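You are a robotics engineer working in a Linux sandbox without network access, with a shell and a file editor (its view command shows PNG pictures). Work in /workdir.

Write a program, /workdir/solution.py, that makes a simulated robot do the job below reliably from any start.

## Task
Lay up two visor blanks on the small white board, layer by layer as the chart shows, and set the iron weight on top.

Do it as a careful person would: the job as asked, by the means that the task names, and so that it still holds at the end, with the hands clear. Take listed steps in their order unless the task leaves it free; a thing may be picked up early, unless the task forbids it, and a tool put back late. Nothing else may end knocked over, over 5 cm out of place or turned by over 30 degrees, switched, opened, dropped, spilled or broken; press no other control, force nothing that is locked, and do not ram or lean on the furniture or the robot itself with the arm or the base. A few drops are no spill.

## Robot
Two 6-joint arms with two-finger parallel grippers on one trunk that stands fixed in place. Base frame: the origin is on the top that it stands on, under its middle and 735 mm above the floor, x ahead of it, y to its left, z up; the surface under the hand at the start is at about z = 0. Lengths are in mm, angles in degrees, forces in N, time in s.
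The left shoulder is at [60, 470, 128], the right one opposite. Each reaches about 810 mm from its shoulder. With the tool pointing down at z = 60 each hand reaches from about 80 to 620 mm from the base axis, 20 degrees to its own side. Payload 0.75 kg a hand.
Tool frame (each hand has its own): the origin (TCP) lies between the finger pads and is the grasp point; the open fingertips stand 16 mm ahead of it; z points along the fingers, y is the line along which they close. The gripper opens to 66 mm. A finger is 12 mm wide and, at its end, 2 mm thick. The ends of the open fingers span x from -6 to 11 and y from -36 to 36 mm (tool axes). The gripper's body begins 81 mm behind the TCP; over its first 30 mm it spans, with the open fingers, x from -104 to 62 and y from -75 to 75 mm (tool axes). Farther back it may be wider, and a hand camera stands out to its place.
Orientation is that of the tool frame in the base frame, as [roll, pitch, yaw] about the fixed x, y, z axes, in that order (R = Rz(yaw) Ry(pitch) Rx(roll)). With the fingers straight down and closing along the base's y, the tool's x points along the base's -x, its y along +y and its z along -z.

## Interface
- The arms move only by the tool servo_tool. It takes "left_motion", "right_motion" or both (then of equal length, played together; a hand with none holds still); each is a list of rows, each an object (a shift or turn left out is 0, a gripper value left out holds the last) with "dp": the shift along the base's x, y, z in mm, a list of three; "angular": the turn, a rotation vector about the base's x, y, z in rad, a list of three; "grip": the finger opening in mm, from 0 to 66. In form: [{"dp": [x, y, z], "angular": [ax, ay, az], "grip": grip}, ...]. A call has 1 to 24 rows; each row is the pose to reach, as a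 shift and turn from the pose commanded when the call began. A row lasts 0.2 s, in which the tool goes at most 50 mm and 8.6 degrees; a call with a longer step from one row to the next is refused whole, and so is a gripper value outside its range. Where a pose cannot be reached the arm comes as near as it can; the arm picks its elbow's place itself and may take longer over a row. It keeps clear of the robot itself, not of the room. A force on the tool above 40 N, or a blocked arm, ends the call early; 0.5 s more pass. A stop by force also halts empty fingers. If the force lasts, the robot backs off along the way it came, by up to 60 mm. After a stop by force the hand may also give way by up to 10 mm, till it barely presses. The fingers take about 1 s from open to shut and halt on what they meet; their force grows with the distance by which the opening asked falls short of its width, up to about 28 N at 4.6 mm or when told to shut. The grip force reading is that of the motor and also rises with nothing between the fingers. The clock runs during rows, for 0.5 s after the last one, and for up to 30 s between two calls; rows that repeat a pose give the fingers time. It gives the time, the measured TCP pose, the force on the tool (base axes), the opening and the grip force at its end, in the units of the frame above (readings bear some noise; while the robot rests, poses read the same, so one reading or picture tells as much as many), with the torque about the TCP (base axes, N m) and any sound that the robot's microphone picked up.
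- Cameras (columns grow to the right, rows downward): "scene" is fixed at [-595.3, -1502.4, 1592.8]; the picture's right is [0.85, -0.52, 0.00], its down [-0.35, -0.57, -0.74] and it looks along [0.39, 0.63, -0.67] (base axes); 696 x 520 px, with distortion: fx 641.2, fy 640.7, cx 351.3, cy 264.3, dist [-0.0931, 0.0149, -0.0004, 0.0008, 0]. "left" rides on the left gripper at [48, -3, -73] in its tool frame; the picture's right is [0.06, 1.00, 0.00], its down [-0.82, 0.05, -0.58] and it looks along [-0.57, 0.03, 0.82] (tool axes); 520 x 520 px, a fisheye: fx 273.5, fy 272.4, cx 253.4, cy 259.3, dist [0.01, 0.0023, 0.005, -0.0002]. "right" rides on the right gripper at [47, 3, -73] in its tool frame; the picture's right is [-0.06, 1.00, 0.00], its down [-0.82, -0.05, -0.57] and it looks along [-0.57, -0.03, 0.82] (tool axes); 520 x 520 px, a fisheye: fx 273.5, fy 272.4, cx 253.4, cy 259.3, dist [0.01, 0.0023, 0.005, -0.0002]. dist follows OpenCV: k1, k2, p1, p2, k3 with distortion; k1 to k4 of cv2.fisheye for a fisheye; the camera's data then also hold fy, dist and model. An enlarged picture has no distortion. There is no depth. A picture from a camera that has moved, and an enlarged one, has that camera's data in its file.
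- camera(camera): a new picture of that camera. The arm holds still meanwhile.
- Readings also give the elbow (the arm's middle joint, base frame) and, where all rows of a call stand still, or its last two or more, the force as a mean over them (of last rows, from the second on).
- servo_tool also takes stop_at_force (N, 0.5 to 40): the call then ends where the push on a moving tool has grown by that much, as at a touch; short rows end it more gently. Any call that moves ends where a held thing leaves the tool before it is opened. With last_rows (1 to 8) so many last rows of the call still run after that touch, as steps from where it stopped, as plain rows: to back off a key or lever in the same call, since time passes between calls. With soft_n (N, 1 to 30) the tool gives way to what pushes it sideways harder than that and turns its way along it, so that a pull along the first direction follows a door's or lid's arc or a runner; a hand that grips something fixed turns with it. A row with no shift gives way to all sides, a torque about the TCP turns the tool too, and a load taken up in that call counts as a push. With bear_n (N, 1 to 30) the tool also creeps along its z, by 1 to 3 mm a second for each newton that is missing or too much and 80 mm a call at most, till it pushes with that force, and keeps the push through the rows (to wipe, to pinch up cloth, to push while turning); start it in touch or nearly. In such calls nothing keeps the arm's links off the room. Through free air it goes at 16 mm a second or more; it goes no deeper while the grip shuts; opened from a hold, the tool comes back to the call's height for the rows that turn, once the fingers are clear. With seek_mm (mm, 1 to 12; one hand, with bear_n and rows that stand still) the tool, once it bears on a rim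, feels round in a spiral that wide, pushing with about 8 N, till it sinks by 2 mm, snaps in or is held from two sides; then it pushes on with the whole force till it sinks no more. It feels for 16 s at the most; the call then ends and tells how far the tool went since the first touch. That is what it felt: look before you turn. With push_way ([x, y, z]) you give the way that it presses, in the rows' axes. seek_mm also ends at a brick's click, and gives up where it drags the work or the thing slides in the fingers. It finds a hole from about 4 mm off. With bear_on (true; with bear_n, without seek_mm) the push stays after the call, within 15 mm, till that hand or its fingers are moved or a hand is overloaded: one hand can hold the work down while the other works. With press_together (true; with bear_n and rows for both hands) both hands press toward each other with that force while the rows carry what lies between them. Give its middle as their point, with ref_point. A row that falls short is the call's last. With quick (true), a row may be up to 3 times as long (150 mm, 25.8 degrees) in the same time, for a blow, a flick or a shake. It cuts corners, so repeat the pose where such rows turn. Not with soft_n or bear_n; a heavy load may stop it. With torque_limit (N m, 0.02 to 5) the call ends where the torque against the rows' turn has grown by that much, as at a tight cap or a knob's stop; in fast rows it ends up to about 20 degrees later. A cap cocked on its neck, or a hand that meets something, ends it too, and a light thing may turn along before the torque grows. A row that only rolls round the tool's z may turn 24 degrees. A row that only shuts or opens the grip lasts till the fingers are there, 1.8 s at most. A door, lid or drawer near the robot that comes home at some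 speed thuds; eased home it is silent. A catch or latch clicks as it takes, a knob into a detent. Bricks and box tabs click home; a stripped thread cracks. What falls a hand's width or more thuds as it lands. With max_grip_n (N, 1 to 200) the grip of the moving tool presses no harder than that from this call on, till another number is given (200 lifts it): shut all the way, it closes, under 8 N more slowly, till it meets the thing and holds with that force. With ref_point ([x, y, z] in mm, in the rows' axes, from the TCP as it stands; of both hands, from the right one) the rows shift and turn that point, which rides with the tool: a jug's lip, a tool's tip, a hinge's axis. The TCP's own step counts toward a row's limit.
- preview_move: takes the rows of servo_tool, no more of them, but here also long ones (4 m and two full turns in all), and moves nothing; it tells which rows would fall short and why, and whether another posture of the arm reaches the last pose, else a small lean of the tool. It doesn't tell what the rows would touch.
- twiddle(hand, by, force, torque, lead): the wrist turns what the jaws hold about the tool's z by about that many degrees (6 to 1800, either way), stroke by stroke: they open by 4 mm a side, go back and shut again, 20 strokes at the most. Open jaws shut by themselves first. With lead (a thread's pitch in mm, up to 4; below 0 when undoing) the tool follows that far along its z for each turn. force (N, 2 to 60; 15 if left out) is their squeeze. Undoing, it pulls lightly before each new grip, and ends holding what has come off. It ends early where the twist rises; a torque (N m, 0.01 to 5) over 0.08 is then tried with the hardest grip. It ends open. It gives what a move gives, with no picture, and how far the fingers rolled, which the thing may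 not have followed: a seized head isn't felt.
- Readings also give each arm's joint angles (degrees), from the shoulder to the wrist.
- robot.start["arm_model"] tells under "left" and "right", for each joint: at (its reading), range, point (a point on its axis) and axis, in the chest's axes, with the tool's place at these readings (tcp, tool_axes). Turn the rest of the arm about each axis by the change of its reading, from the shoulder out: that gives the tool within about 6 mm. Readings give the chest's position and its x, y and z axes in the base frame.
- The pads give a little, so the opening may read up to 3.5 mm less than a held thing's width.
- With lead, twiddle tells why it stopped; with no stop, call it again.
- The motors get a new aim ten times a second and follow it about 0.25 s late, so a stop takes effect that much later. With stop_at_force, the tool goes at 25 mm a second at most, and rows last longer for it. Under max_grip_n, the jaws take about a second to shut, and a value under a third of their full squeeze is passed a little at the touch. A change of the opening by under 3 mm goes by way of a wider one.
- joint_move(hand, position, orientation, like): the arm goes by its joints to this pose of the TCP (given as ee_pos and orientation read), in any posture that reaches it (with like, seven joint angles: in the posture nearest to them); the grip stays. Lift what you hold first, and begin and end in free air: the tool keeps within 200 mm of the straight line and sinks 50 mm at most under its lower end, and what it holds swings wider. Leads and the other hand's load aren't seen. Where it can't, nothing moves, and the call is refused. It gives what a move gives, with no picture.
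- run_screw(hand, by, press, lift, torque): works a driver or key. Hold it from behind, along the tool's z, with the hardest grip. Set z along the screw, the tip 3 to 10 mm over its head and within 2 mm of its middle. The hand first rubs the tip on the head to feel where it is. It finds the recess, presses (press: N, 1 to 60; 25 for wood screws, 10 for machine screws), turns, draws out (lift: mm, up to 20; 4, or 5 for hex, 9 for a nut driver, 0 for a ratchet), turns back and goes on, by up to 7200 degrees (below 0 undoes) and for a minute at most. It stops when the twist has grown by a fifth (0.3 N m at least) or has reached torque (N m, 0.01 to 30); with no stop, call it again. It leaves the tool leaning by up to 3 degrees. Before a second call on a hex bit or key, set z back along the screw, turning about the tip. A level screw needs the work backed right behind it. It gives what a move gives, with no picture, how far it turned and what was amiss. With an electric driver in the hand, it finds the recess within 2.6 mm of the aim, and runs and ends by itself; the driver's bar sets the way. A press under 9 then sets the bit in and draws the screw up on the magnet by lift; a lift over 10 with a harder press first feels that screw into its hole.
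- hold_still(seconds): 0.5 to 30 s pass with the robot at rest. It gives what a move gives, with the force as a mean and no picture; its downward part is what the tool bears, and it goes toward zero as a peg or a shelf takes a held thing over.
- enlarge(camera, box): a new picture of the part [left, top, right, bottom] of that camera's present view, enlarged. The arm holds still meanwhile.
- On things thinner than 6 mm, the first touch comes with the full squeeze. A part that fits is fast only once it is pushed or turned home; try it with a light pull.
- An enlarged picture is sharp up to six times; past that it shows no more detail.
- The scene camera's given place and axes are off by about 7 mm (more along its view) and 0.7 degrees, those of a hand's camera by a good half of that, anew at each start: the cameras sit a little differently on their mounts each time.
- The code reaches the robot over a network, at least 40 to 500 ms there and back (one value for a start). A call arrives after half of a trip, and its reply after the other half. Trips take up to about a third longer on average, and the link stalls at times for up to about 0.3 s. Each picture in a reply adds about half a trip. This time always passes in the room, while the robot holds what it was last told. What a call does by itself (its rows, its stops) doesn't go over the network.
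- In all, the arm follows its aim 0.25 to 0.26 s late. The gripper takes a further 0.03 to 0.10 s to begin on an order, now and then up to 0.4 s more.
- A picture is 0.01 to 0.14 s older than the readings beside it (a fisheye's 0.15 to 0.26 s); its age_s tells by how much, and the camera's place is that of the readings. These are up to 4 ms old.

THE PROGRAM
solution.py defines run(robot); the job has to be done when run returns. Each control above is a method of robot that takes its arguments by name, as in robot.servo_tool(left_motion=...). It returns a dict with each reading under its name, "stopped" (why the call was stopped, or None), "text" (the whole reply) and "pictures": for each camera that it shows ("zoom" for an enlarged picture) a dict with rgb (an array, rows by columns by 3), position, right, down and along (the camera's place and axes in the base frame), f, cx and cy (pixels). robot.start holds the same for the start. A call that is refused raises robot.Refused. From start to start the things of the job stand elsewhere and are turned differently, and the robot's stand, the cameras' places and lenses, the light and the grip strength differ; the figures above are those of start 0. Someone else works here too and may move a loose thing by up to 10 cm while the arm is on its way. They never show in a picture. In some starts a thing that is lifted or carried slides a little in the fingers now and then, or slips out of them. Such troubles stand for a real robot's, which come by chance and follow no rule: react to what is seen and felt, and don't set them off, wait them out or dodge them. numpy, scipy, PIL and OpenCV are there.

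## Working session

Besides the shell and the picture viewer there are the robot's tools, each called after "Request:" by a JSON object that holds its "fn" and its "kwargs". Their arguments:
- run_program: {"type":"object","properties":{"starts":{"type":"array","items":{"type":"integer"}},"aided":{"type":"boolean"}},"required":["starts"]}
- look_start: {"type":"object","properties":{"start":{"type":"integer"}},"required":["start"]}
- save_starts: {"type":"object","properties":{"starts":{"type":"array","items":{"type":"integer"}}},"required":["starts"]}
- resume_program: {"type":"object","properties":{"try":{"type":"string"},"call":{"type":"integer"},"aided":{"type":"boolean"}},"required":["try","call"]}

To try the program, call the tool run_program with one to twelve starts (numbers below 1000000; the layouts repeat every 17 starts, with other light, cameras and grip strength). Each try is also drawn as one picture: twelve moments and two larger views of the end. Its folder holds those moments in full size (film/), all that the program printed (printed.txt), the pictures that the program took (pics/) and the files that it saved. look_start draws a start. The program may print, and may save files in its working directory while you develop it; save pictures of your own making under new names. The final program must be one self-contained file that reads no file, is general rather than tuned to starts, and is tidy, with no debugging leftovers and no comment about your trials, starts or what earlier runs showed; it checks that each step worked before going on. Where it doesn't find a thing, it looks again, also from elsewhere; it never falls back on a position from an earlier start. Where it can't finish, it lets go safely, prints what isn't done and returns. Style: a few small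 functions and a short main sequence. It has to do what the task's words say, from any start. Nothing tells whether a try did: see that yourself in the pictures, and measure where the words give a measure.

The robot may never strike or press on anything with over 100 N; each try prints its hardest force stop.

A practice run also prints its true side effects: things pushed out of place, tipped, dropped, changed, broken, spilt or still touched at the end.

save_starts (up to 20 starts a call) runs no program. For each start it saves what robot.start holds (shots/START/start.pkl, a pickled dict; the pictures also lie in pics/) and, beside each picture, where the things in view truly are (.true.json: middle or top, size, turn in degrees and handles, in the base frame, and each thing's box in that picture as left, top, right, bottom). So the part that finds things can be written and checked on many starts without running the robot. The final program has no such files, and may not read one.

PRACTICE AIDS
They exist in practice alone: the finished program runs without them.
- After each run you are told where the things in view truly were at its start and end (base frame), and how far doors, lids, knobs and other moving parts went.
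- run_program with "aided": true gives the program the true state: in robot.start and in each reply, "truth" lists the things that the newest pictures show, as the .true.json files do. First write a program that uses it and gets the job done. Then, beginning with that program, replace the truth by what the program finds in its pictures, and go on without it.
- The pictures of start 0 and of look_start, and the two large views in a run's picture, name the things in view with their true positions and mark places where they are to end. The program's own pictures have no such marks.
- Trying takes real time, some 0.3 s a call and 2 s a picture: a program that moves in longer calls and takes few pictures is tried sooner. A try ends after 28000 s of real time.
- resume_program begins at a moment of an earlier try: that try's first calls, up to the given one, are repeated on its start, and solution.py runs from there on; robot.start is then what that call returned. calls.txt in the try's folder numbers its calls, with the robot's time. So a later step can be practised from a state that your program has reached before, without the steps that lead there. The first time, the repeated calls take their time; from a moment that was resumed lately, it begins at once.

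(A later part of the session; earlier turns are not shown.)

```bash
cd /workdir; cat src/10_geom.py src/15_things.py src/20_arm.py
```

```text
import contextlib
import functools
import itertools

import cv2
import numpy as np
from scipy.ndimage import map_coordinates
from scipy.optimize import least_squares
from scipy.spatial.transform import Rotation


class Trouble(Exception):
    """A step did not work out."""


# ---------------------------------------------------------------- poses (4 x 4, mm, degrees)

def shift(x=0.0, y=0.0, z=0.0):
    pose = np.eye(4)
    pose[:3, 3] = x, y, z
    return pose


def turn(axis, degrees):
    i, j = {"x": (1, 2), "y": (2, 0), "z": (0, 1)}[axis]
    c, s = np.cos(np.radians(degrees)), np.sin(np.radians(degrees))
    pose = np.eye(4)
    pose[[i, i, j, j], [i, j, i, j]] = c, -s, s, c
    return pose


def twist(values):
    """The pose for a shift and a rotation vector, six numbers in all."""
    pose = shift(*values[:3])
    pose[:3, :3] = cv2.Rodrigues(np.radians(values[3:6]))[0]
    return pose


def apply(pose, points):
    return np.asarray(points, float) @ pose[:3, :3].T + pose[:3, 3]


def gap(start, end):
    """Shift (mm) and rotation vector (rad) from one pose to another, in base axes."""
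    return end[:3, 3] - start[:3, 3], Rotation.from_matrix(end[:3, :3] @ start[:3, :3].T).as_rotvec()


def heading(vector):
    return np.degrees(np.arctan2(vector[1], vector[0]))


def wrap(angle, period=360):
    return (angle + period / 2) % period - period / 2


def downward(spin):
    """Fingers down, the hand's camera facing that heading."""
    return turn("z", spin) @ turn("y", 180)


def tipped(way, lean):
    """The turn that swings downward fingers out towards a heading."""
    return turn("z", way) @ turn("y", -lean) @ turn("z", -way)


inverse, norm = np.linalg.inv, np.linalg.norm



# ---------------------------------------------------------------- the things

class Prism:
    """An upright convex solid: its corners anticlockwise, and the heights it spans."""

    def __init__(self, corners, low, high):
        self.corners, self.low, self.high = np.array(corners, float), low, high
        self.sides = np.roll(self.corners, -1, 0) - self.corners
        outward = np.c_[self.sides[:, 1], -self.sides[:, 0]] / norm(self.sides, axis=1)[:, None]
        self.normals = np.vstack([np.c_[outward, np.zeros(len(outward))], [0, 0, 1], [0, 0, -1]])
        self.limits = np.r_[np.sum(outward * self.corners, 1), high, -low]

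    def distance(self, points):
        """How far points are from the solid at least, taking it to reach down to the table."""
        return (points @ self.normals[:-1].T - self.limits[:-1]).max(-1)

    def covers(self, eye, points):
        """Whether the line from the eye through each point meets the solid."""
        slope = (points - eye) @ self.normals.T + 1e-12
        reach = (self.limits - self.normals @ eye) / slope
        return np.where(slope < 0, reach, 0).max(1) < np.where(slope > 0, reach, np.inf).min(1)

    def rim(self, places):
        """Points on the top rim, counted in sides from the first corner, and their outward directions."""
        side = places.astype(int)
        flat = self.corners[side] + self.sides[side] * (places - side)[:, None]
        return np.c_[flat, np.full(len(flat), self.high)], self.normals[side]


def block(length, width, low, high, x=0.0, y=0.0):
    return Prism(np.array([[1, -1], [1, 1], [-1, 1], [-1, -1]]) * [length / 2, width / 2] + [x, y], low, high)


def disc(diameter, low, high):
    angles = np.radians(np.arange(0, 360, 15))
    return Prism(np.c_[np.cos(angles), np.sin(angles)] * diameter / 2, low, high)


# the colour cue that shows each kind of thing, the cue's usual step at its edge, and its shape
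KINDS = {
    "white board": ("white", 0.45, [block(210, 150, 0, 16)]),
    "sheath": ("tan", 0.45, [block(140, 100, 1, 1.5)]),
    "fibre pad": ("tan", 0.4, [block(92, 60, 5, 9), block(66, 36, 5, 15)]),
    "blue plate": ("blue", 0.5, [block(180, 100, 0, 3), block(6, 50, 0, 22, 90), block(6, 50, 0, 22, -90)]),
    "red plate": ("red", 0.5, [block(140, 100, 0, 8), block(12, 80, 8, 25, 58), block(12, 80, 8, 25, -58)]),
    "iron weight": ("iron", 0.3, [disc(62, 0, 20), disc(26, 20, 46)]),
    "chart": ("white", 0.45, [block(420, 32, -1, 0, y=16), block(420, 297, -5, 0, y=148.5)]),
    "batten": (None, 0, [block(180, 11, 0, 8, y=25)]),
    "post": (None, 0, [disc(100, 0, 600)]),
    "arm base": (None, 0, [disc(205, 0, 47), disc(120, 0, 160)]),
    "unseen": (None, 0, [block(2000, 2000, 0, 130), block(500, 2000, 0, 270, x=750)]),
    "wall": (None, 0, [block(3000, 500, 0, 1000, y=250)]),
}


class Thing:
    """A thing in the room; its pose is that of the middle of its underside, x along its length."""

    def __init__(self, kind, pose):
        self.kind, self.pose, self.laid = kind, pose, False
        self.step, self.parts = KINDS[kind][1:]
        self.roughness = 3.0 if kind == "fibre pad" else 1.5

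    @property
    def cue(self):
        """On the stack, pads and sheaths differ from each other only in brightness."""
        stacked = {"fibre pad": "brown", "sheath": "light"} if self.place[2] > 12 else {}
        return stacked.get(self.kind, KINDS[self.kind][0])

    @property
    def place(self):
        return self.pose[:3, 3]

    @property
    def yaw(self):
        return heading(self.pose[:, 0])

    @property
    def frame(self):
        """Its pose without any slope."""
        return shift(*self.place) @ turn("z", self.yaw)

    def put(self, x, y, yaw):
        """The same thing elsewhere, at the same height and slope."""
        return Thing(self.kind, shift(x, y) @ turn("z", yaw - self.yaw) @ shift(*-self.place[:2]) @ self.pose)

    def distance(self, points):
        own = apply(inverse(self.pose), points)
        return np.min([part.distance(own) for part in self.parts], 0)

    def outline(self, eye):
        """Points on its outline as seen from the eye, and their outward directions, in its own axes."""
        eye, found = apply(inverse(self.pose), eye), []
        for part in self.parts:
            counts = np.ceil(norm(part.sides, axis=1) / 9)
            points, ways = part.rim(np.concatenate([side + np.arange(0.5, n) / n for side, n in enumerate(counts)]))
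            facing = np.sum((eye - points) * ways, 1) > 0
            points[facing, 2] = part.low
            keep = ~np.any([other.covers(eye, points + ways) for other in self.parts], 0)
            if self.kind == "white board":      # a side face may look like the top or like the table
                keep &= ~facing
            found.append(np.c_[points, ways][keep])
        return np.hsplit(np.vstack(found), 2)


# ---------------------------------------------------------------- the arms

JOINTS = [0, 1, 3, 4, 5, 6]                     # the six real ones among the seven readings
LOWEST = np.array([-120, -90, 12, -160, 14, -165])
HIGHEST = np.array([120, 64, 168, 160, 120, 165])
UPPER_ARM, FOREARM, WRIST = np.array([60.0, 0.0, 300.0]), 300.0, 199.7
PARKED = np.array([0.0, -30.0, 100.0, 0.0, 100.0, 0.0])
PLAY = np.array([0.14, 1.0, 0.5, 0.2, 0.24, 0.22])    # how far friction lets each joint trail its aim
TOUCH = 12.0                                    # an upward force that the joints' friction does not explain
OPEN, EMPTY = 66.0, 0.7                         # finger openings: the widest, and one with nothing between
BERTH = {"chart": 12, "arm base": 25, "fibre pad": -8}    # more room for what must not be met, less for what gives way
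# balls (x, y, z, radius in tool axes) that enclose the hand, and one shut finger
HAND = np.array([[0, y, -96, 23] for y in (-52, -26, 0, 26, 52)]
                + [[48, 0, -78, 24], [-45, 0, -100, 28], [-80, 0, -95, 28], [0, 0, -145, 42], [0, 0, -200, 42]], float)
DIGIT = np.array([[8, 2, 16, 0], [-2, 2, 16, 0], [10, 5, 4, 0], [-6, 5, 4, 0], [12, 9, -3, 0], [-8, 9, -3, 0],
                  [16, 16, -22, 0], [-14, 16, -22, 0], [-3, 20, -55, 22]], float)


class Arm:
    """One arm. Its poses and joint angles are the true ones: readings plus calibrated offsets."""

    def __init__(self, robot, side, room):
        self.robot, self.side, self.room, self.sign = robot, side, room, 1 if side == "right" else -1
        self.shoulder = np.add(robot.start["arm_model"][side]["point"][1], robot.start["chest position"])
        self.offset, self.other = np.zeros(6), None
        self.note(robot.start)
        self.mount = inverse(self.pose) @ camera_pose(robot.start["pictures"][side])
        self.aim = self.reading.copy()          # what the motors were last told
        self.trail = np.zeros(6)                # how far the joints are thought to trail that aim
        self.load = np.zeros((0, 4))            # balls that stand for a held thing, in tool axes
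        self.failed = []                        # grips that have gone wrong

    def wake(self):
        """Make the place where the arm stands its aim."""
        start, side = self.robot.start, self.side
        self.note(self.robot.joint_move(hand=side, position=start[side + "_ee_pos"], orientation=start[side + "_orientation"],
                                        like=start[side + "_joint angles"]))

    def note(self, reply):
        self.reading = np.array(reply[self.side + "_joint angles"])[JOINTS]
        self.width, self.bearing = reply[self.side + "_grip_width"], reply[self.side + "_wrist_force"][2]

    @property
    def q(self):
        return self.reading + self.offset

    @property
    def pose(self):
        return self.tool(self.q)

    def elbow(self, q):
        return shift(*self.shoulder) @ turn("z", self.sign * q[0]) @ turn("y", q[1]) @ shift(*UPPER_ARM) @ turn("y", q[2])

    def tool(self, q):
        wrist = turn("z", self.sign * q[3]) @ turn("y", q[4]) @ turn("z", self.sign * q[5])
        return self.elbow(q) @ shift(z=FOREARM) @ wrist @ shift(z=WRIST)

    def joints(self, pose, spare=0):
        """Joint angles for a tool pose, or None where it is out of reach."""
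        to_wrist = apply(pose, [0, 0, -WRIST]) - self.shoulder
        far, upper = norm(to_wrist), norm(UPPER_ARM)
        if not 120 < far < upper + FOREARM - 10 + 2 * spare:
            return None
        kink = np.arctan2(UPPER_ARM[0], UPPER_ARM[2])
        bend = np.arccos((far ** 2 - upper ** 2 - FOREARM ** 2) / (2 * upper * FOREARM)) + kink
        dip = np.arccos(to_wrist[2] / far) - np.arccos((far ** 2 + upper ** 2 - FOREARM ** 2) / (2 * upper * far)) - kink
        q = [self.sign * heading(to_wrist), np.degrees(dip), np.degrees(bend)]
        rest = self.elbow(q)[:3, :3].T @ pose[:3, :3]
        q = np.r_[q, self.sign * heading(rest[:, 2]), np.degrees(np.arccos(np.clip(rest[2, 2], -1, 1))),
                  self.sign * heading([-rest[2, 0], rest[2, 1]])]
        return q if np.all((LOWEST - spare < q) & (q < HIGHEST + spare)) else None

    def balls(self, q, width, working=False):
        """Middles and radii of balls round the forearm, the hand and its load; fingers at work may come close."""
        digit = DIGIT + [0, width / 2, 0, -5 * working]
        hand = np.vstack([HAND, digit, digit * [1, -1, 1, 1], self.load[:0 if working else None]])
        forearm = apply(self.elbow(q), np.outer(np.linspace(0, FOREARM, 7), [0, 0, 1]))
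        return np.vstack([apply(self.tool(q), hand[:, :3]), forearm]), np.r_[hand[:, 3], 80, np.full(6, 42)]

    def clearance(self, postures, width, working=False):
        """How near each ball comes to the table, the things and the other arm in these postures."""
        middles, radii = (np.array(part) for part in zip(*(self.balls(q, width, working) for q in postures)))
        others, sizes = self.other.balls(self.other.q, self.other.width)
        gaps = [middles[..., 2], (norm(middles[..., None, :] - others, axis=-1) - sizes - 20).min(-1)]
        gaps += [thing.distance(middles) - BERTH.get(thing.kind, 0) for thing in self.room]
        return (np.min(gaps, 0) - radii).min(0)

    def rate(self, poses, width, working=False):
        """The cost of taking these poses in turn: near a joint's end or an obstacle it is high."""
        postures = [self.joints(pose) for pose in poses]
        if any(q is None for q in postures) or np.abs(np.diff(postures, axis=0)).max(initial=0) > 50:
            return np.inf
        spare = np.minimum(postures - LOWEST, HIGHEST - postures).min(0)
        room = self.clearance(postures, width, working)
        if room.min() < 0:
            return np.inf
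        return np.sum((15 - spare).clip(0)) + np.sum((20 - room).clip(0) ** 2) / 25 + 20 * max(4 - room.min(), 0)

    def play(self, aims, grip=None, **options):
        """Send motor aims as rows."""
        for first in range(0, len(aims), 24):
            batch, start = aims[first:first + 24], self.tool(self.aim)
            rows = [dict(zip(("dp", "angular"), (part.tolist() for part in gap(start, self.tool(q))))) for q in batch]
            if grip is not None:
                for row, width in zip(rows, np.broadcast_to(grip, len(aims))[first:]):
                    row["grip"] = float(width)
            try:
                reply = self.robot.servo_tool(**{self.side + "_motion": rows}, **options)
            except self.robot.Refused as refusal:
                raise Trouble(str(refusal)) from refusal
            self.note(reply)
            for aim in batch:
                self.aim, self.trail = aim, np.clip(self.trail + aim - self.aim, -PLAY, PLAY)
            if reply["stopped"] or "out of reach" in reply["text"]:
                self.aim, self.trail = self.reading.copy(), np.zeros(6)
                raise Trouble(reply["stopped"] or "the %s arm fell short" % self.side)
            if len(self.load) and self.width < EMPTY:
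                raise Trouble("the %s hand holds nothing" % self.side)

    def follow(self, postures, grip=None):
        """Pass through these postures, with the aim leading each joint by its friction."""
        aims, aim, trail = [], self.aim, self.trail
        for step in np.diff([self.q, *postures], axis=0):
            lead = np.clip(trail + PLAY * step / 0.2, -PLAY, PLAY)
            aim, trail = aim + step + lead - trail, lead
            aims.append(aim)
        self.play(aims, grip)

    def glide(self, poses, pace=10.0, grip=None):
        """Move the tool along straight lines through these poses, pace mm a row."""
        postures = []
        for start, end in zip([self.pose, *poses], poses):
            move, spin = gap(start, end)
            count = int(max(norm(move), 5.5 * np.degrees(norm(spin))) / pace) + 1
            for part in np.linspace(0, 1, count + 1)[1:]:
                pose = twist([0, 0, 0, *np.degrees(spin) * part]) @ start
                pose[:3, 3] = start[:3, 3] + part * move
                postures.append(self.joints(pose, 3))
        if any(q is None for q in postures):
            raise Trouble("the %s arm cannot reach there" % self.side)
        self.follow(postures, None if grip is None else np.linspace(self.width, grip, len(postures) + 1)[1:].clip(0, OPEN))

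    def reach(self, pose, pace=4.0, grip=None):
        """Glide to a pose, and correct what is left of the way; returns the shift by which it had to stay higher."""
        higher = shift()
        for _ in range(5):
            self.glide([higher @ pose], pace, grip)
            move, spin = gap(self.pose, higher @ pose)
            if self.bearing > TOUCH:
                higher[2, 3] += max(1.5 - move[2], 0)
            elif norm(move) < 1.3 and np.degrees(norm(spin)) < 1.3:
                break
            grip = None
        return higher

    def grip(self, width, force=200):
        """Open or shut the fingers till they rest. With no lead in the aim, friction holds the joints both ways."""
        for _ in range(4):
            before = self.width
            self.play([self.aim - self.trail] * 4, width, max_grip_n=force)
            if min(abs(self.width - before), abs(self.width - width)) < 2:
                break

    def steps(self, start, end, pace):
        """Postures from one to another by the joints, easing in and out, about pace mm apart."""
        poses = [self.tool(q) for q in np.linspace(start, end, 7)]
        moves = [gap(a, b) for a, b in zip(poses, poses[1:])]
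        length = 6 * max(max(norm(move), 5.5 * np.degrees(norm(spin))) for move, spin in moves)
        part = np.linspace(0, 1, int(1.25 * max(length, 3 * np.abs(end - start).max()) / pace) + 3)[1:]
        return start + np.outer(0.5 * part + 0.5 * (3 - 2 * part) * part ** 2, end - start)

    def travel(self, goal, pace=40.0, grip=None):
        """Go through free air to a posture, by a detour where the direct way is not clear."""
        if goal is None:
            raise Trouble("the %s arm cannot reach there" % self.side)
        width, dice = max(self.width, grip or 0), np.random.default_rng(0)
        at_ends = self.clearance([self.q, goal], width)
        for spread in np.linspace(0, 1, 400):
            share = 0.5 + min(4 * spread, 1) * dice.uniform(-0.5, 0.5, 6)
            via = np.clip(self.q + share * (goal - self.q) + spread * dice.normal([0, -20, -10, 0, 20, 0], [20, 25, 25, 0, 10, 0]), LOWEST, HIGHEST)
            way = np.vstack([np.linspace(self.q, via, 12), np.linspace(via, goal, 12)])
            if np.all(self.clearance(way, width) > np.minimum(30 - 18 * spread ** 2, at_ends - 3)):
                break
        else:
            raise Trouble("the %s arm finds no clear way" % self.side)
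        stops = [self.aim] + ([via - self.offset] if spread else []) + [goal - self.offset]
        self.play(np.vstack([self.steps(a, b, pace) for a, b in zip(stops, stops[1:])]), grip)

    def park(self):
        if np.abs(self.q - PARKED).max() > 8:
            self.travel(PARKED)

    def look(self):
        return View(self, self.robot.camera(camera=self.side)["pictures"][self.side])

    def look_at(self, target, distance, spin=0, lean=0, way=0):
        """Take a picture of a point, from as near to the wished side and turn as the arm can get, if at all."""
        out, choices = heading(target - self.shoulder), []
        for more, swing, farther in itertools.product((0, -12, 12, 25, 40), (0, 45, -45, 90, -90), (0, 60, -50)):
            pose = shift(*target) @ tipped(out, more) @ tipped(out + way, lean) @ downward(out + spin + swing)
            pose = pose @ shift(0.1 * distance, 0, -distance - farther) @ shift(*-self.mount[:3, 3])
            choices.append((self.rate([pose], OPEN) + abs(more) + abs(swing) / 2 + abs(farther) / 2, pose))
        cost, pose = min(choices, key=lambda choice: choice[0])
        with contextlib.suppress(Trouble):
            self.travel(self.joints(pose) if cost < np.inf else None, grip=OPEN)
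            return self.look()
```

```bash
cd /workdir; cat src/30_see.py
```

```text
# ---------------------------------------------------------------- seeing

# one open finger as the hand camera sees it: its back, the two corners of its tip, its gripping face
FINGER = np.array([[16.1, 49.4, -22.0], [8.4, 33.1, 16.0], [-1.9, 33.1, 16.0], [-22.1, 38.3, -45.0]])
# colour cues, from the logarithms of red, green and blue
CUES = {"white": lambda *rgb: np.min(rgb, 0), "iron": lambda *rgb: np.maximum(-np.max(rgb, 0) - 0.4 * np.ptp(rgb, axis=0), -0.15),
        "tan": lambda r, g, b: g - b, "brown": lambda r, g, b: np.minimum(g - b, 0.4 - r).clip(0, 0.45),
        "light": lambda r, g, b: np.minimum(g - b, r + 0.25).clip(0),
        "blue": lambda r, g, b: b - r, "red": lambda r, g, b: r - 2 * g + b}


def camera_pose(picture):
    pose = shift(*picture["position"])
    pose[:3, :3] = Rotation.from_matrix(np.c_[picture["right"], picture["down"], picture["along"]]).as_matrix()
    return pose


class View:
    """A hand camera's picture with the joint readings that belong to it."""

    def __init__(self, arm, picture):
        self.arm, self.lens, self.reading, self.width = arm, picture, arm.reading.copy(), arm.width
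        self.colours, self.cues = np.log(cv2.GaussianBlur(picture["rgb"].astype(np.float32), (0, 0), 0.8) + 4), {}

    @property
    def tool(self):
        return self.arm.tool(self.reading + self.arm.offset)

    @property
    def pose(self):
        return self.tool @ self.arm.mount

    def project(self, points, camera=None):
        x, y, z = apply(inverse(self.pose if camera is None else camera), points).T
        radial = np.hypot(x, y) + 1e-9
        angle = np.arctan2(radial, z)
        scale = angle * np.polyval([*self.lens["dist"][3::-1], 1], np.minimum(angle, 1.5) ** 2) / radial
        return np.stack([self.lens["f"] * scale * x + self.lens["cx"], self.lens["fy"] * scale * y + self.lens["cy"]], -1)

    def across(self, points, along, outward, camera=None):
        """Where points on an edge show, and the unit direction there that crosses the edge outward."""
        pixels = self.project(points, camera)
        normal = (self.project(points + along, camera) - pixels) @ [[0, -1], [1, 0]]
        normal *= np.sign(np.sum((self.project(points + outward, camera) - pixels) * normal, 1))[:, None]
        return pixels, normal / (norm(normal, axis=1)[:, None] + 1e-12)

    def misfit(self, points, pixels, normal, camera=None):
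        return np.sum((self.project(points, camera) - pixels) * normal, 1)

    def hidden(self):
        """Where the fingers, the hand or the rim of the lens are in the way."""
        lens = self.lens
        rim, fingers = np.ones(lens["rgb"].shape[:2], np.uint8), np.zeros(lens["rgb"].shape[:2], np.uint8)
        cv2.circle(rim, (int(lens["cx"]), int(lens["cy"])), int(1.06 * lens["f"]), 0, -1)
        rim[int(lens["cy"] + 0.6 * lens["f"]):] = 1
        for side in (1, -1):
            shape = (FINGER - [0, (OPEN - self.width) / 2, 0]) * [1, side, 1]
            edge = self.project(np.vstack([np.linspace(a, b, 6) for a, b in zip(shape, shape[1:])]), self.arm.mount)
            beyond = lens["cx"] + 400 * side
            cv2.fillPoly(fingers, [np.vstack([[beyond, edge[0, 1]], edge, [edge[-1, 0], 600], [beyond, 600]]).astype(np.int32)], 1)
        return rim | cv2.dilate(fingers, np.ones((11, 11), np.uint8))

    def cue(self, name):
        """A colour cue, counted from the grey of the table, NaN where it is hidden."""
        if name not in self.cues:
            colours = np.where(self.hidden()[..., None], np.nan, self.colours)
            sample = colours[::8, ::8].reshape(-1, 3)
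            sample = sample[np.isfinite(sample[:, 0])]
            grey = np.argsort(np.ptp(sample, axis=1))[:len(sample) // 3]
            self.cues[name] = CUES[name](*(colours - np.median(sample[grey], 0)).transpose(2, 0, 1)).astype(np.float32)
        return self.cues[name]


def from_above(views, cue, x, y, height):
    """A cue on a level grid, blended from the pictures; the near and steep ones count most."""
    total = weights = 0
    points = np.stack([x, y, np.full(x.shape, height)], -1)
    for view in views:
        pixels = view.project(points.reshape(-1, 3)).astype(np.float32).reshape(*x.shape, 2)
        values = cv2.remap(view.cue(cue), pixels, None, cv2.INTER_LINEAR, borderValue=np.nan)
        ray = view.pose[:3, 3] - points
        weight = np.isfinite(values) * ray[..., 2].clip(0) ** 6 / norm(ray, axis=-1) ** 8
        total, weights = total + weight * np.nan_to_num(values), weights + weight
    return total / np.where(weights > 0, weights, np.nan)


def search(views, like, reach, yaws=range(0, 180, 5), cell=4.0, blur=8):
    """Places within reach of a thing where the pictures show its outline, the best first."""
    body = like.parts[0]
    points, ways = body.rim(np.arange(0.5, 28) / 28 * len(body.corners))
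    probes = np.vstack([points - blur * ways, points + blur * ways, points[7:14] * [1, 0, 1]]) - [0, 0, (body.high - body.low) / 2]
    border, cells = int(norm(probes, axis=1).max() / cell) + 2, 2 * int(reach / cell) + 1
    axis = (np.arange(cells + 2 * border) - (cells // 2 + border)) * cell
    x, y = np.meshgrid(like.place[0] + axis, like.place[1] + axis, indexing="ij")
    level = functools.cache(lambda k: from_above(views, like.cue, x, y, k * cell).astype(np.float32))
    scores = []
    for yaw in yaws[:1 if like.kind == "iron weight" else None]:
        spots = np.round(apply(like.put(0, 0, yaw).pose, probes) / cell).astype(int) + [border, border, 0]
        inner, outer, middle = np.split(np.array([level(k)[i:i + cells, j:j + cells] for i, j, k in spots]), [28, 56])
        sides = np.nan_to_num(np.clip((inner - outer) / like.step, -1, 1), nan=0.35).reshape(4, -1, cells, cells).mean(1)
        if like.kind == "chart":                # only a strip along its foot is sought
            sides = sides[[0, 2, 3]]
        if like.cue in ("iron", "blue", "red"):     # one side may be lost in shadow or glare
            sides = np.sort(sides, 0)[1:]
        if (like.kind, like.cue) == ("sheath", "tan"):      # two pads in a row have its outline, but a gap between them
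            sides[0] = np.fmin(sides[0], 1.6 - (np.fmax.reduce(middle) - np.fmin.reduce(middle)) / like.step)
        scores.append((sides.mean(0) + sides.min(0)) / 2)
    best, found = cv2.blur(np.max(scores, 0), (3, 3)), []
    while best.max() > 0.5:
        i, j = np.unravel_index(best.argmax(), best.shape)
        found.append(like.put(x[i + border, 0], y[0, j + border], yaws[np.argmax([score[i, j] for score in scores])]))
        found[-1].score = best.max()
        cv2.circle(best, (int(j), int(i)), int(0.8 * np.ptp(body.corners, axis=0).min() / cell), 0, -1)
    return found


def edges(image, pixels, across, span, least):
    """From each pixel, look across the outline for the place where the image steps down."""
    offsets = np.arange(-span - 2, span + 2.1, 0.5)
    line = pixels[:, None] + offsets[:, None] * across[:, None]
    values = map_coordinates(image, [line[..., 1], line[..., 0]], order=1, cval=np.nan)
    steps = np.nan_to_num(values[:, :-4] - values[:, 4:])
    best = np.argmax(steps * (1 - 0.4 * (offsets[2:-2] / span) ** 2), 1).clip(1, steps.shape[1] - 2)
    before, peak, after = (steps[np.arange(len(pixels)), best + d] for d in (-1, 0, 1))
    fine = np.clip((before - after) / np.minimum(before - 2 * peak + after, -1e-6), -2, 2) / 4
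    clear = np.isfinite(values[:, len(offsets) // 2])
    return pixels + (offsets[best + 2] + fine)[:, None] * across, clear, clear & (peak > least)


def match(view, thing, span, held=()):
    """Pair points of a thing's outline with edges in the picture; also tells how many points were in plain sight."""
    camera = view.pose
    points, ways = thing.outline(camera[:3, 3])
    places, outward = apply(thing.pose, points), ways @ thing.pose[:3, :3].T
    pixels, normal = view.across(places, np.cross(thing.pose[:3, 2], outward), outward)
    scale = np.clip(300 / norm(places - camera[:3, 3], axis=1), 1, 4)[:, None]      # near edges look coarser
    pixels, clear, good = edges(view.cue(thing.cue), pixels, normal * scale, span, 0.25 * thing.step)
    if view.width < 5:                          # a held sheet hides what is near the fingers
        clear &= norm(places - view.tool[:3, 3], axis=1) > 60
    for screen in [*held, *(other for other in view.arm.room if other.place[2] > 12 and thing.kind == "white board")]:
        own = apply(inverse(screen.pose), np.vstack([camera[:3, 3], places]))
        clear &= ~np.any([part.covers(own[0], own[1:]) for part in screen.parts], 0)
    return tuple(part[good & clear] for part in (points, pixels, normal / scale)), clear.sum()


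def encircle(view, weight, reach=28):
    """Fit the weight by the sharp lines of its rims, since shadow and glare blur its colour; tells how well they fit."""
    slopes = np.gradient(np.where(view.hidden(), np.nan, view.colours.mean(2)))[::-1]
    rims = [weight.outline(view.pose[:3, 3])] + [part.rim(np.arange(0.5, 24)) for part in weight.parts]
    points, ways = (np.vstack(part) for part in zip(*rims))
    places, outward = apply(weight.pose, points), ways @ weight.pose[:3, :3].T
    u, v = view.across(places, np.cross([0, 0, 1], outward), outward)[1].T
    moves = np.mgrid[-reach:reach + 1, -reach:reach + 1, :1].reshape(3, -1).T
    pixels = view.project((places + moves[:, None]).reshape(-1, 3)).astype(np.float32).reshape(len(moves), -1, 2)
    xx, xy, yy = (cv2.remap(cv2.GaussianBlur(slopes[i] * slopes[j], (0, 0), 1.2), pixels, None, cv2.INTER_LINEAR, borderValue=np.nan)
                  for i, j in ((0, 0), (0, 1), (1, 1)))
    scores = np.nan_to_num(((xx - yy) * (u * u - v * v) + 4 * xy * u * v) / (xx + yy + 1e-4), nan=0.1).mean(1)
    return Thing(weight.kind, shift(*moves[scores.argmax()]) @ weight.pose), scores.max(), []


def trace(views, thing, slack=0.0):
    """Fit a thing's outline to the pictures' edges; slack is how far its slope may be off, in degrees.

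    Returns the fitted thing, the share of the outline that fits, and the sightings (view, matched edges)."""
    if thing.kind == "iron weight":
        return max((encircle(view, thing) for view in views), key=lambda found: found[1], default=(thing, 0, []))
    fitted, change, spread = thing, np.zeros(6), np.array([20, 20, 3 * slack, slack, slack, 10]) + 0.01
    for span in (14, 8, 4, 3):
        matched = [match(view, fitted, span) for view in views]
        seen = [(view, matches) for view, (matches, _) in zip(views, matched)]
        fit = least_squares(lambda c: np.r_[misfits(thing.pose @ twist(c), seen), c / spread],
                            change, loss="cauchy", f_scale=max(span / 4, 0.8), x_scale=spread, xtol=1e-4)
        fitted, change = Thing(thing.kind, thing.pose @ twist(fit.x)), fit.x
    return fitted, np.sum(np.abs(fit.fun[:-6]) < thing.roughness) / max(sum(count for _, count in matched), 10), seen


def misfits(pose, seen):
    return np.concatenate([view.misfit(apply(pose, points), *rest) for view, (points, *rest) in seen] + [[]])


def fit_mount(arm, views):
    """Find where the camera really sits on the hand, from the open fingers in the mean of many pictures."""
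    image, view = -np.log(np.mean([np.exp(view.colours.max(2)) for view in views], 0)), views[0]
    ends = [(shape[i], shape[i + 1], side) for side in (1, -1) for shape in [FINGER * [1, side, 1]] for i in range(3)]
    points = np.vstack([np.linspace(a, b, 14)[2:-2] for a, b, _ in ends])
    along = np.repeat([(b - a) / norm(b - a) for a, b, _ in ends], 10, axis=0)
    outward = 0.05 * (points - np.repeat([[5, 43 * side, -5] for _, _, side in ends], 10, axis=0))
    change = np.zeros(3)
    for span in (40, 25, 12, 5, 3):
        pixels, normal = view.across(points, along, outward, shift(*change) @ arm.mount)
        pixels, _, good = edges(image, pixels, normal, span, 0.1)
        fit = least_squares(lambda c: np.r_[view.misfit(points, pixels, normal, shift(*c) @ arm.mount)[good], c / 5],
                            change, loss="cauchy", f_scale=max(span / 5, 0.8))
        change = fit.x
    arm.mount = shift(*change) @ arm.mount
    return view, (points[good], pixels[good], normal[good])
```

```bash
cd /workdir; cat src/40_survey.py src/50_plan.py
```

```text
# ---------------------------------------------------------------- the survey

NEEDED = {"white board": 1, "sheath": 4, "fibre pad": 4, "blue plate": 1, "red plate": 1, "iron weight": 1, "chart": 1}
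CRISP = ("white board", "sheath", "blue plate", "red plate")    # their edges are sharp enough to calibrate on
# where the left hand looks (the right one at the mirror image): x, y, z, distance, spin, lean
SIGHTS = [(400, 250, 0, 390, 30, 0), (400, 430, 0, 390, -30, 0), (190, 470, 0, 370, 10, 0), (170, 250, 0, 390, 60, 0), (70, 200, 0, 380, 60, 0),
          (230, 70, 0, 400, -30, 15), (250, -60, 0, 420, 20, 30), (560, 60, 100, 400, 0, 60), (410, 0, 0, 360, 40, 25)]


def on_table(thing, room):
    """Whether a thing's place is clear of the robot and the walls, and not inside the board."""
    least = {"wall": 15, "post": 15, "arm base": 15, "white board": -10}
    return thing.place[0] > 30 and all(other.distance(thing.place) > least.get(other.kind, -99) for other in room if other.kind != thing.kind)


def candidates(views, kind, middle, reach):
    """Whatever looks like this kind of thing in the pictures, the likeliest first."""
    if kind == "chart":
        feet = search(views, Thing(kind, shift(*middle)), reach, range(-120, -59, 2), 5.0, 14)
        return [Thing(kind, foot.pose @ shift(y=-5) @ turn("x", 63)) for foot in feet if foot.place[0] > 300]
    like = Thing(kind, shift(*middle, 5 * (kind == "sheath")))
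    found = [thing for thing in search(views, like, reach) if on_table(thing, views[0].arm.room)]
    if kind == "iron weight":                   # a shadow may look much like it
        traced = [trace([view for view in views if steep(view, thing)], thing) for thing in found[:5]]
        return [thing for thing, share, _ in sorted(traced, key=lambda found: -found[1]) if share > 0.45]
    return found


def likeliest(views, kinds):
    return [thing for kind in kinds for thing in candidates(views, kind, (350, 0), 620)[:NEEDED[kind]]]


def steep(view, thing):
    return norm(thing.place - view.pose[:3, 3]) < 1.6 * view.pose[2, 3]


def gather(views):
    """The crisp things that the pictures show one by one, each with its sightings (view, matched edges)."""
    seen = {}
    for view, kind in itertools.product(views, CRISP):
        for rough in candidates([view], kind, apply(view.pose, [0, -170, 250])[:2], 300):
            same = [thing for thing in seen if thing.kind == kind and norm(thing.place - rough.place) < 65]
            if same:
                rough = rough.put(*rough.place[:2], same[0].yaw + wrap(rough.yaw - same[0].yaw, 180))
            _, share, sighting = trace([view], rough, 8 if kind == "sheath" else 4)
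            if share > 0.65 and steep(view, rough):
                seen.setdefault(same[0] if same else rough, []).extend(sighting)
    return seen


def sightings(views, thing):
    traced = [trace([view], thing, 3 if thing.kind == "sheath" else 0.7) for view in views if steep(view, thing)]
    return [sighting[0] for _, share, sighting in traced if share > 0.65]


def adjust(arms, seen, fingers):
    """Fit the joint offsets, the camera mounts and the things' poses to all sightings; returns the share that fits."""
    starts = [(arm.offset, arm.mount) for arm in arms], [thing.pose for thing in seen]
    spread = np.concatenate([[1.2, 1.2, 1.2, 4, 1.2, 4, 4, 4, 4, 0.3, 0.3, 0.3]] * len(arms)
                            + [[99, 99, 5, 9, 9, 99] if thing.kind == "sheath" else [99, 99, 0, 0, 0, 99] for thing in seen])

    def misfit(free):
        values = np.zeros(len(spread))
        values[spread > 0] = free
        values = iter(values.reshape(-1, 6))
        for arm, (offset, mount) in zip(arms, starts[0]):
            arm.offset, arm.mount = offset + next(values), mount @ twist(next(values))
        for thing, pose in zip(seen, starts[1]):
            thing.pose = pose @ twist(next(values))
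        return np.concatenate([misfits(thing.pose, seen[thing]) for thing in seen]
                              + [view.misfit(*matches, view.arm.mount) for view, matches in fingers] + [free / spread[spread > 0]])

    free = np.zeros(np.sum(spread > 0))
    for loss, scale in (("soft_l1", 4), ("cauchy", 1)):
        free = least_squares(misfit, free, loss=loss, f_scale=scale, ftol=1e-3).x
    return np.mean(np.abs(misfit(free)) < 2)


def photograph(arms, sights):
    """Let one arm after the other look at its sights, and park it."""
    views = []
    for arm in arms:
        arm.other.park()
        views += [arm.look_at(np.array(sight[:3], float), *sight[3:]) for sight in sights(arm)]
    arms[-1].park()
    return [view for view in views if view]


def overview(arm, dx=0, dy=0):
    return [(x + dx, -arm.sign * (y + dy), z, far, arm.sign * spin, lean) for x, y, z, far, spin, lean in SIGHTS]


def close_sights(arm, things):
    """Near views, from different sides, of the things that this arm can calibrate itself on."""
    sights = []
    for thing in things:
        if thing.kind == "white board":
            sights += [(*thing.place, 250, arm.sign * spin, lean, arm.sign * way) for spin, lean, way in ((70, 30, 70), (-70, 30, -70), (0, 0, 0))]
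        elif thing.place[1] * arm.sign < 0:
            sights.append((*thing.place, 200, 80 * (-1) ** len(sights), 25, 130 * (-1) ** (len(sights) // 2)))
    return sights


def survey(arms, room):
    """Find all things, and learn from them how far the joints and cameras are off their readings."""
    for dx, dy in ((0, 0), (-30, -50), (50, 30)):
        room[:] = [fixed for fixed in room if fixed.cue is None] + [Thing("unseen", shift())]
        views = photograph(arms, lambda arm: overview(arm, dx, dy))
        room.pop()
        fingers = [fit_mount(arm, [view for view in views if view.arm is arm]) for arm in arms]
        adjust(arms, gather(views), fingers)
        things = likeliest(views, NEEDED)
        if len(things) < sum(NEEDED.values()):
            continue
        room += things
        room[0].pose[1, 3] = max(room[0].place[1], max(thing.place[1] for thing in things) + 220)
        crisp = [thing for thing in things if thing.kind in CRISP]
        views += photograph(arms[::-1], lambda arm: close_sights(arm, crisp))
        seen = {thing: sightings(views, thing) for thing in crisp}
        if adjust(arms, seen, fingers) > 0.7 and all(seen.values()):
            others = likeliest(views, [kind for kind in NEEDED if kind not in CRISP])
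            room[-len(things):] = crisp + others
            if len(crisp + others) == len(things):
                room += [Thing("batten", pick_frames(thing)[0]) for thing in crisp if thing.kind == "sheath"]
                return
    raise Trouble("not all things were found")


def set_up(robot):
    """The two arms, and the room that they know of before they have looked."""
    room = []
    arms = [Arm(robot, side, room) for side in ("left", "right")]
    arms[0].other, arms[1].other = arms[::-1]
    room += [Thing("wall", shift(y=arms[0].shoulder[1] + 115)), Thing("wall", shift(x=740) @ turn("z", -90)), Thing("post", shift())]
    room += [Thing("arm base", shift(*arm.shoulder[:2])) for arm in arms]
    return arms, room


# ---------------------------------------------------------------- planning

SHOVE = 2                                       # how far a sheet slides on as it is let go
SLEW = 0.05                                     # how far it turns in the fingers, for each mm that they are off its middle
PINCH = 22                                      # the opening with which they go round its edge
# where a sheet is pinched: cost, x, y, skew; it turns in the fingers unless they point roughly at its middle
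PINCHES = [(0, 0, 41, 0), (8, 62, 42, 55), (10, 62, 42, 45), (14, 0, 43, 15), (14, 62, 42, 65), (18, 20, 41, 0), (18, 20, 43, 15),
           (25, 62, 42, 35)]
# where the other things are gripped: x and z of the fingertips, the way in which the hand may lean, the opening
HANDLES = {"fibre pad": (0, 1, 0, OPEN), "blue plate": (90, 6, 90, 30), "red plate": (58, 11, 90, 36), "iron weight": (0, 24, 0, 56)}
# the least opening at which each is firmly held
FIRM = {"sheath": EMPTY, "fibre pad": 1.8, "blue plate": 3.8, "red plate": 11.5, "iron weight": 20.7}


class Grip:
    """A way to hold a thing: the fingertips' place on it, the way they lean, and the hand's spin, in its frame."""

    def __init__(self, cost, tip, way, spin, leans, width):
        self.cost, self.tip, self.way, self.spin, self.leans, self.width = cost, tip, way, spin, leans, width

    def turned(self, angle):
        """The same grip once the thing has turned about the fingertips."""
        return Grip(self.cost, self.tip, self.way - angle, self.spin - angle, self.leans, self.width)

    def pose(self, frame, lean, ahead=0.0, up=0.0, opened=0.0):
        """The tool pose; with the fingers opened, it is the lower one that is at the place."""
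        attitude = tipped(self.way, lean) @ downward(self.spin)
        lower = shift(-3, np.sign(attitude[2, 1]) * opened / 2, -16)
        return frame @ shift(*self.tip) @ shift(*turn("z", self.way)[:2, 0] * ahead, up) @ attitude @ lower


@functools.cache
def grips(kind):
    """All ways to hold this kind of thing, the handiest first."""
    if kind == "sheath":                        # by its raised edge, on the +y side of its frame, or by a corner of that edge
        found = [Grip(cost, (-x * end, y, 2), skew * end - 90, skew * end + flip, (45, 38, 52), PINCH)
                 for cost, x, y, skew in PINCHES for end in (1, -1)[:1 + (cost > 0)] for flip in (0, 180)]
    else:
        x, z, way, width = HANDLES[kind]
        found = []
        for lean, flip in itertools.product((0, 10, -10, 20, -20, 30, -30, 40, -40), (0, 180)):
            tip = np.array([x, 0, z + abs(lean) / 10])
            if kind == "fibre pad":             # it may also be held near an end, and be laid down with less lean
                found += [Grip(abs(lean) / 2 + 2 * off, tip + [off, 0, 0], way, way + flip, (lean, lean / 2), width) for off in (0, 24)]
            else:                               # leaning fingers reach past the middle
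                found.append(Grip(abs(lean) / 2, tip + turn("z", way)[:3, 0] * lean / 6, way, way + flip, (lean,), width))
    return sorted(found, key=lambda grip: grip.cost)


def overhang(grip):
    """How far a pinched sheet reaches beyond the fingertips, and by what angle it droops below their line."""
    free = np.max((KINDS["sheath"][2][0].corners - grip.tip[:2]) @ turn("z", grip.way)[:2, 0])
    return free, (free / 31) ** 2


def lid(grip, lean):
    """Steps (ahead, up) that raise a sheet like a lid about its free edge, and then into the air."""
    free, droop = overhang(grip)
    hang = np.radians(min(droop + 90 - lean, 72))
    return [(free * (1 - np.cos(angle)), free * np.sin(angle) + extra)
            for angle, extra in ((16 / free, 0), (0.4 * hang, 0), (0.7 * hang, 0), (hang, 0), (hang, 40))]


def pick_path(kind, grip, frame, lean):
    """The poses for taking a thing: above it, close to it, round it, and up."""
    if kind == "sheath":
        steps = [(-17, 55, OPEN), (-17, 14, OPEN), (-17, 0, PINCH), (0, 0, PINCH), (1.5, 5, PINCH), (2, 11, PINCH)] + lid(grip, lean)[1:]
        return [grip.pose(frame, lean, *step) for step in steps]
    return [grip.pose(frame, lean, up=up) for up in (80, 28, 0, 80)]


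def place_path(kind, grip, frame, lean):
    """The poses for laying it down: from above to its place, and away."""
    if kind == "sheath":
        steps = lid(grip, lean)[::-1] + [(1, 14, 16), (-24, 6, 16), (-34, 70, 16)]
        return [grip.turned(-SLEW * grip.tip[0]).pose(frame, lean, ahead - SHOVE, *rest) for ahead, *rest in steps]
    return [grip.pose(frame, lean, up=up) for up in (60, 15, 0, 80)]


def pick_frames(thing):
    if thing.kind == "sheath":
        return [shift(z=-thing.place[2]) @ thing.frame @ turn("z", 0 if thing.pose[2, 1] > 0 else 180)]
    return alike(thing.kind, thing.pose)


def alike(kind, frame):
    """The frames in which a thing lies just the same; on the stack, the fingers must be able to keep the weight from tipping."""
    angles = (0,) if kind != "iron weight" else (0, 20, -20) if frame[2, 3] > 12 else range(0, 180, 30)
    return [frame @ turn("z", angle + half) for angle in angles for half in (0, 180)]


def best_end(arm, path, kind, grip, frames):
    """The cheapest frame and lean for one end of a move, with their cost."""
    choices = [(arm.rate(path(kind, grip, frame, lean), grip.width, True) + abs(lean - grip.leans[0]) / 2, frame, lean)
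               for frame in frames for lean in grip.leans]
    return min(choices, key=lambda choice: choice[0])


def plan(arms, things, goal):
    """The cheapest way to bring one of these things to the goal: arm, thing, grip, and frame and lean to pick it."""
    lowest, best = np.inf, None
    for grip, thing, arm in itertools.product(grips(things[0].kind), things, arms):
        cost = grip.cost + 10 * arm.failed.count(grip)
        if cost < lowest:
            with set_aside(thing, arm.room):
                more, frame, lean = best_end(arm, pick_path, thing.kind, grip, pick_frames(thing))
                if cost + more < lowest:
                    cost += more + best_end(arm, place_path, thing.kind, grip, alike(thing.kind, goal))[0]
                    if cost < lowest:
                        lowest, best = cost, (arm, thing, grip, frame, lean)
    plan.cost = lowest
    return best


@contextlib.contextmanager
def set_aside(thing, room):
    """For a while the thing does not count as an obstacle."""
    room.remove(thing)
    try:
        yield
    finally:
        room.append(thing)


# the chart, from the bottom up: kind, place along the board, turn on it, and height above it
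LAYERS = [("sheath", 0, 0, 0), ("fibre pad", -33, 90, 8), ("fibre pad", 33, 90, 8), ("sheath", 0, 0, 16), ("blue plate", 0, 0, 18),
          ("sheath", 0, 0, 22), ("fibre pad", -33, 90, 30), ("fibre pad", 33, 90, 30), ("sheath", 0, 0, 38), ("red plate", 0, 0, 38),
          ("iron weight", 0, 0, 35)]
SINK = {"blue plate": 4, "red plate": 7, "iron weight": 3}      # how far these settle on the pads once they are let go


def goal_of(board, layer):
    _, along, angle, height = layer
    return board.frame @ shift(along, 0, board.parts[0].high + height) @ turn("z", angle)


def free_places(things, room):
    """Pairs of a sheet and a place on its batten from which another one has been taken."""
    return [(sheet, batten.pose) for sheet in things for batten in room
            if (sheet.kind, batten.kind) == ("sheath", "batten") and abs(apply(inverse(sheet.frame), batten.place)[1]) < 25
            and all(norm(other.place - batten.place) > 100 for other in room if other.kind == "sheath")]


def spare_places(room, board):
    """Clear places on the table, the nearest to the board first."""
    places = [shift(x, y) for x in range(200, 451, 50) for y in range(-400, 401, 50)]
    clear = [place for place in places if all(thing.distance(place[:3, 3]) > 70 for thing in room)]
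    return sorted(clear, key=lambda place: norm(place[:3, 3] - board.place))


def sticks_out(sheet, frame, half):
    """How far a sheet's edge lies behind where it belongs, at the worse of the two open fingertips."""
    own = inverse(frame) @ sheet.pose
    angle = np.radians(wrap(heading(own[:, 0]), 90))
    return half / np.cos(angle) - half - own[0, 3] + max((tip - own[1, 3]) * np.tan(angle) for tip in (-OPEN / 2, OPEN / 2))


def plan_push(arms, sheet, goal, ground=None):
    """How to push a sheet in from the side on which it sticks out most: arm, sheet, poses, opening and the sheet's way."""
    sides = [(goal @ turn("z", side), 50 if side % 180 else 70) for side in range(0, 360, 90)]
    if ground == "blue plate":                  # at the sheet's ends the plate's tabs are in the way
        sides = sides[1::2]
    frame, half = max(sides, key=lambda side: sticks_out(sheet, *side))
    short = sticks_out(sheet, frame, half)
    steps = ((-short - 8, 70), (-short - 8, 15), (-short - 8, 0), (0, 0), (-10, 3), (-10, 70))
    lowest, best = np.inf, None
    with set_aside(sheet, arms[0].room):
        for arm, spin, lean, width in itertools.product(arms, (0, 180), (0, 15, -15, 30), (OPEN, 28)[:1 if ground else 2]):
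            path = [Grip(0, (-half - 6, 0, -4 * (ground == "fibre pad")), 0, spin, (), width).pose(frame, lean, *step) for step in steps]
            cost = arm.rate([shift(z=12) @ pose for pose in path], width, True) + abs(lean) + width / 4
            if cost < lowest:
                lowest, best = cost, (arm, sheet, path, width, frame[:3, 0] * short)
    plan_push.cost = lowest
    return best
```

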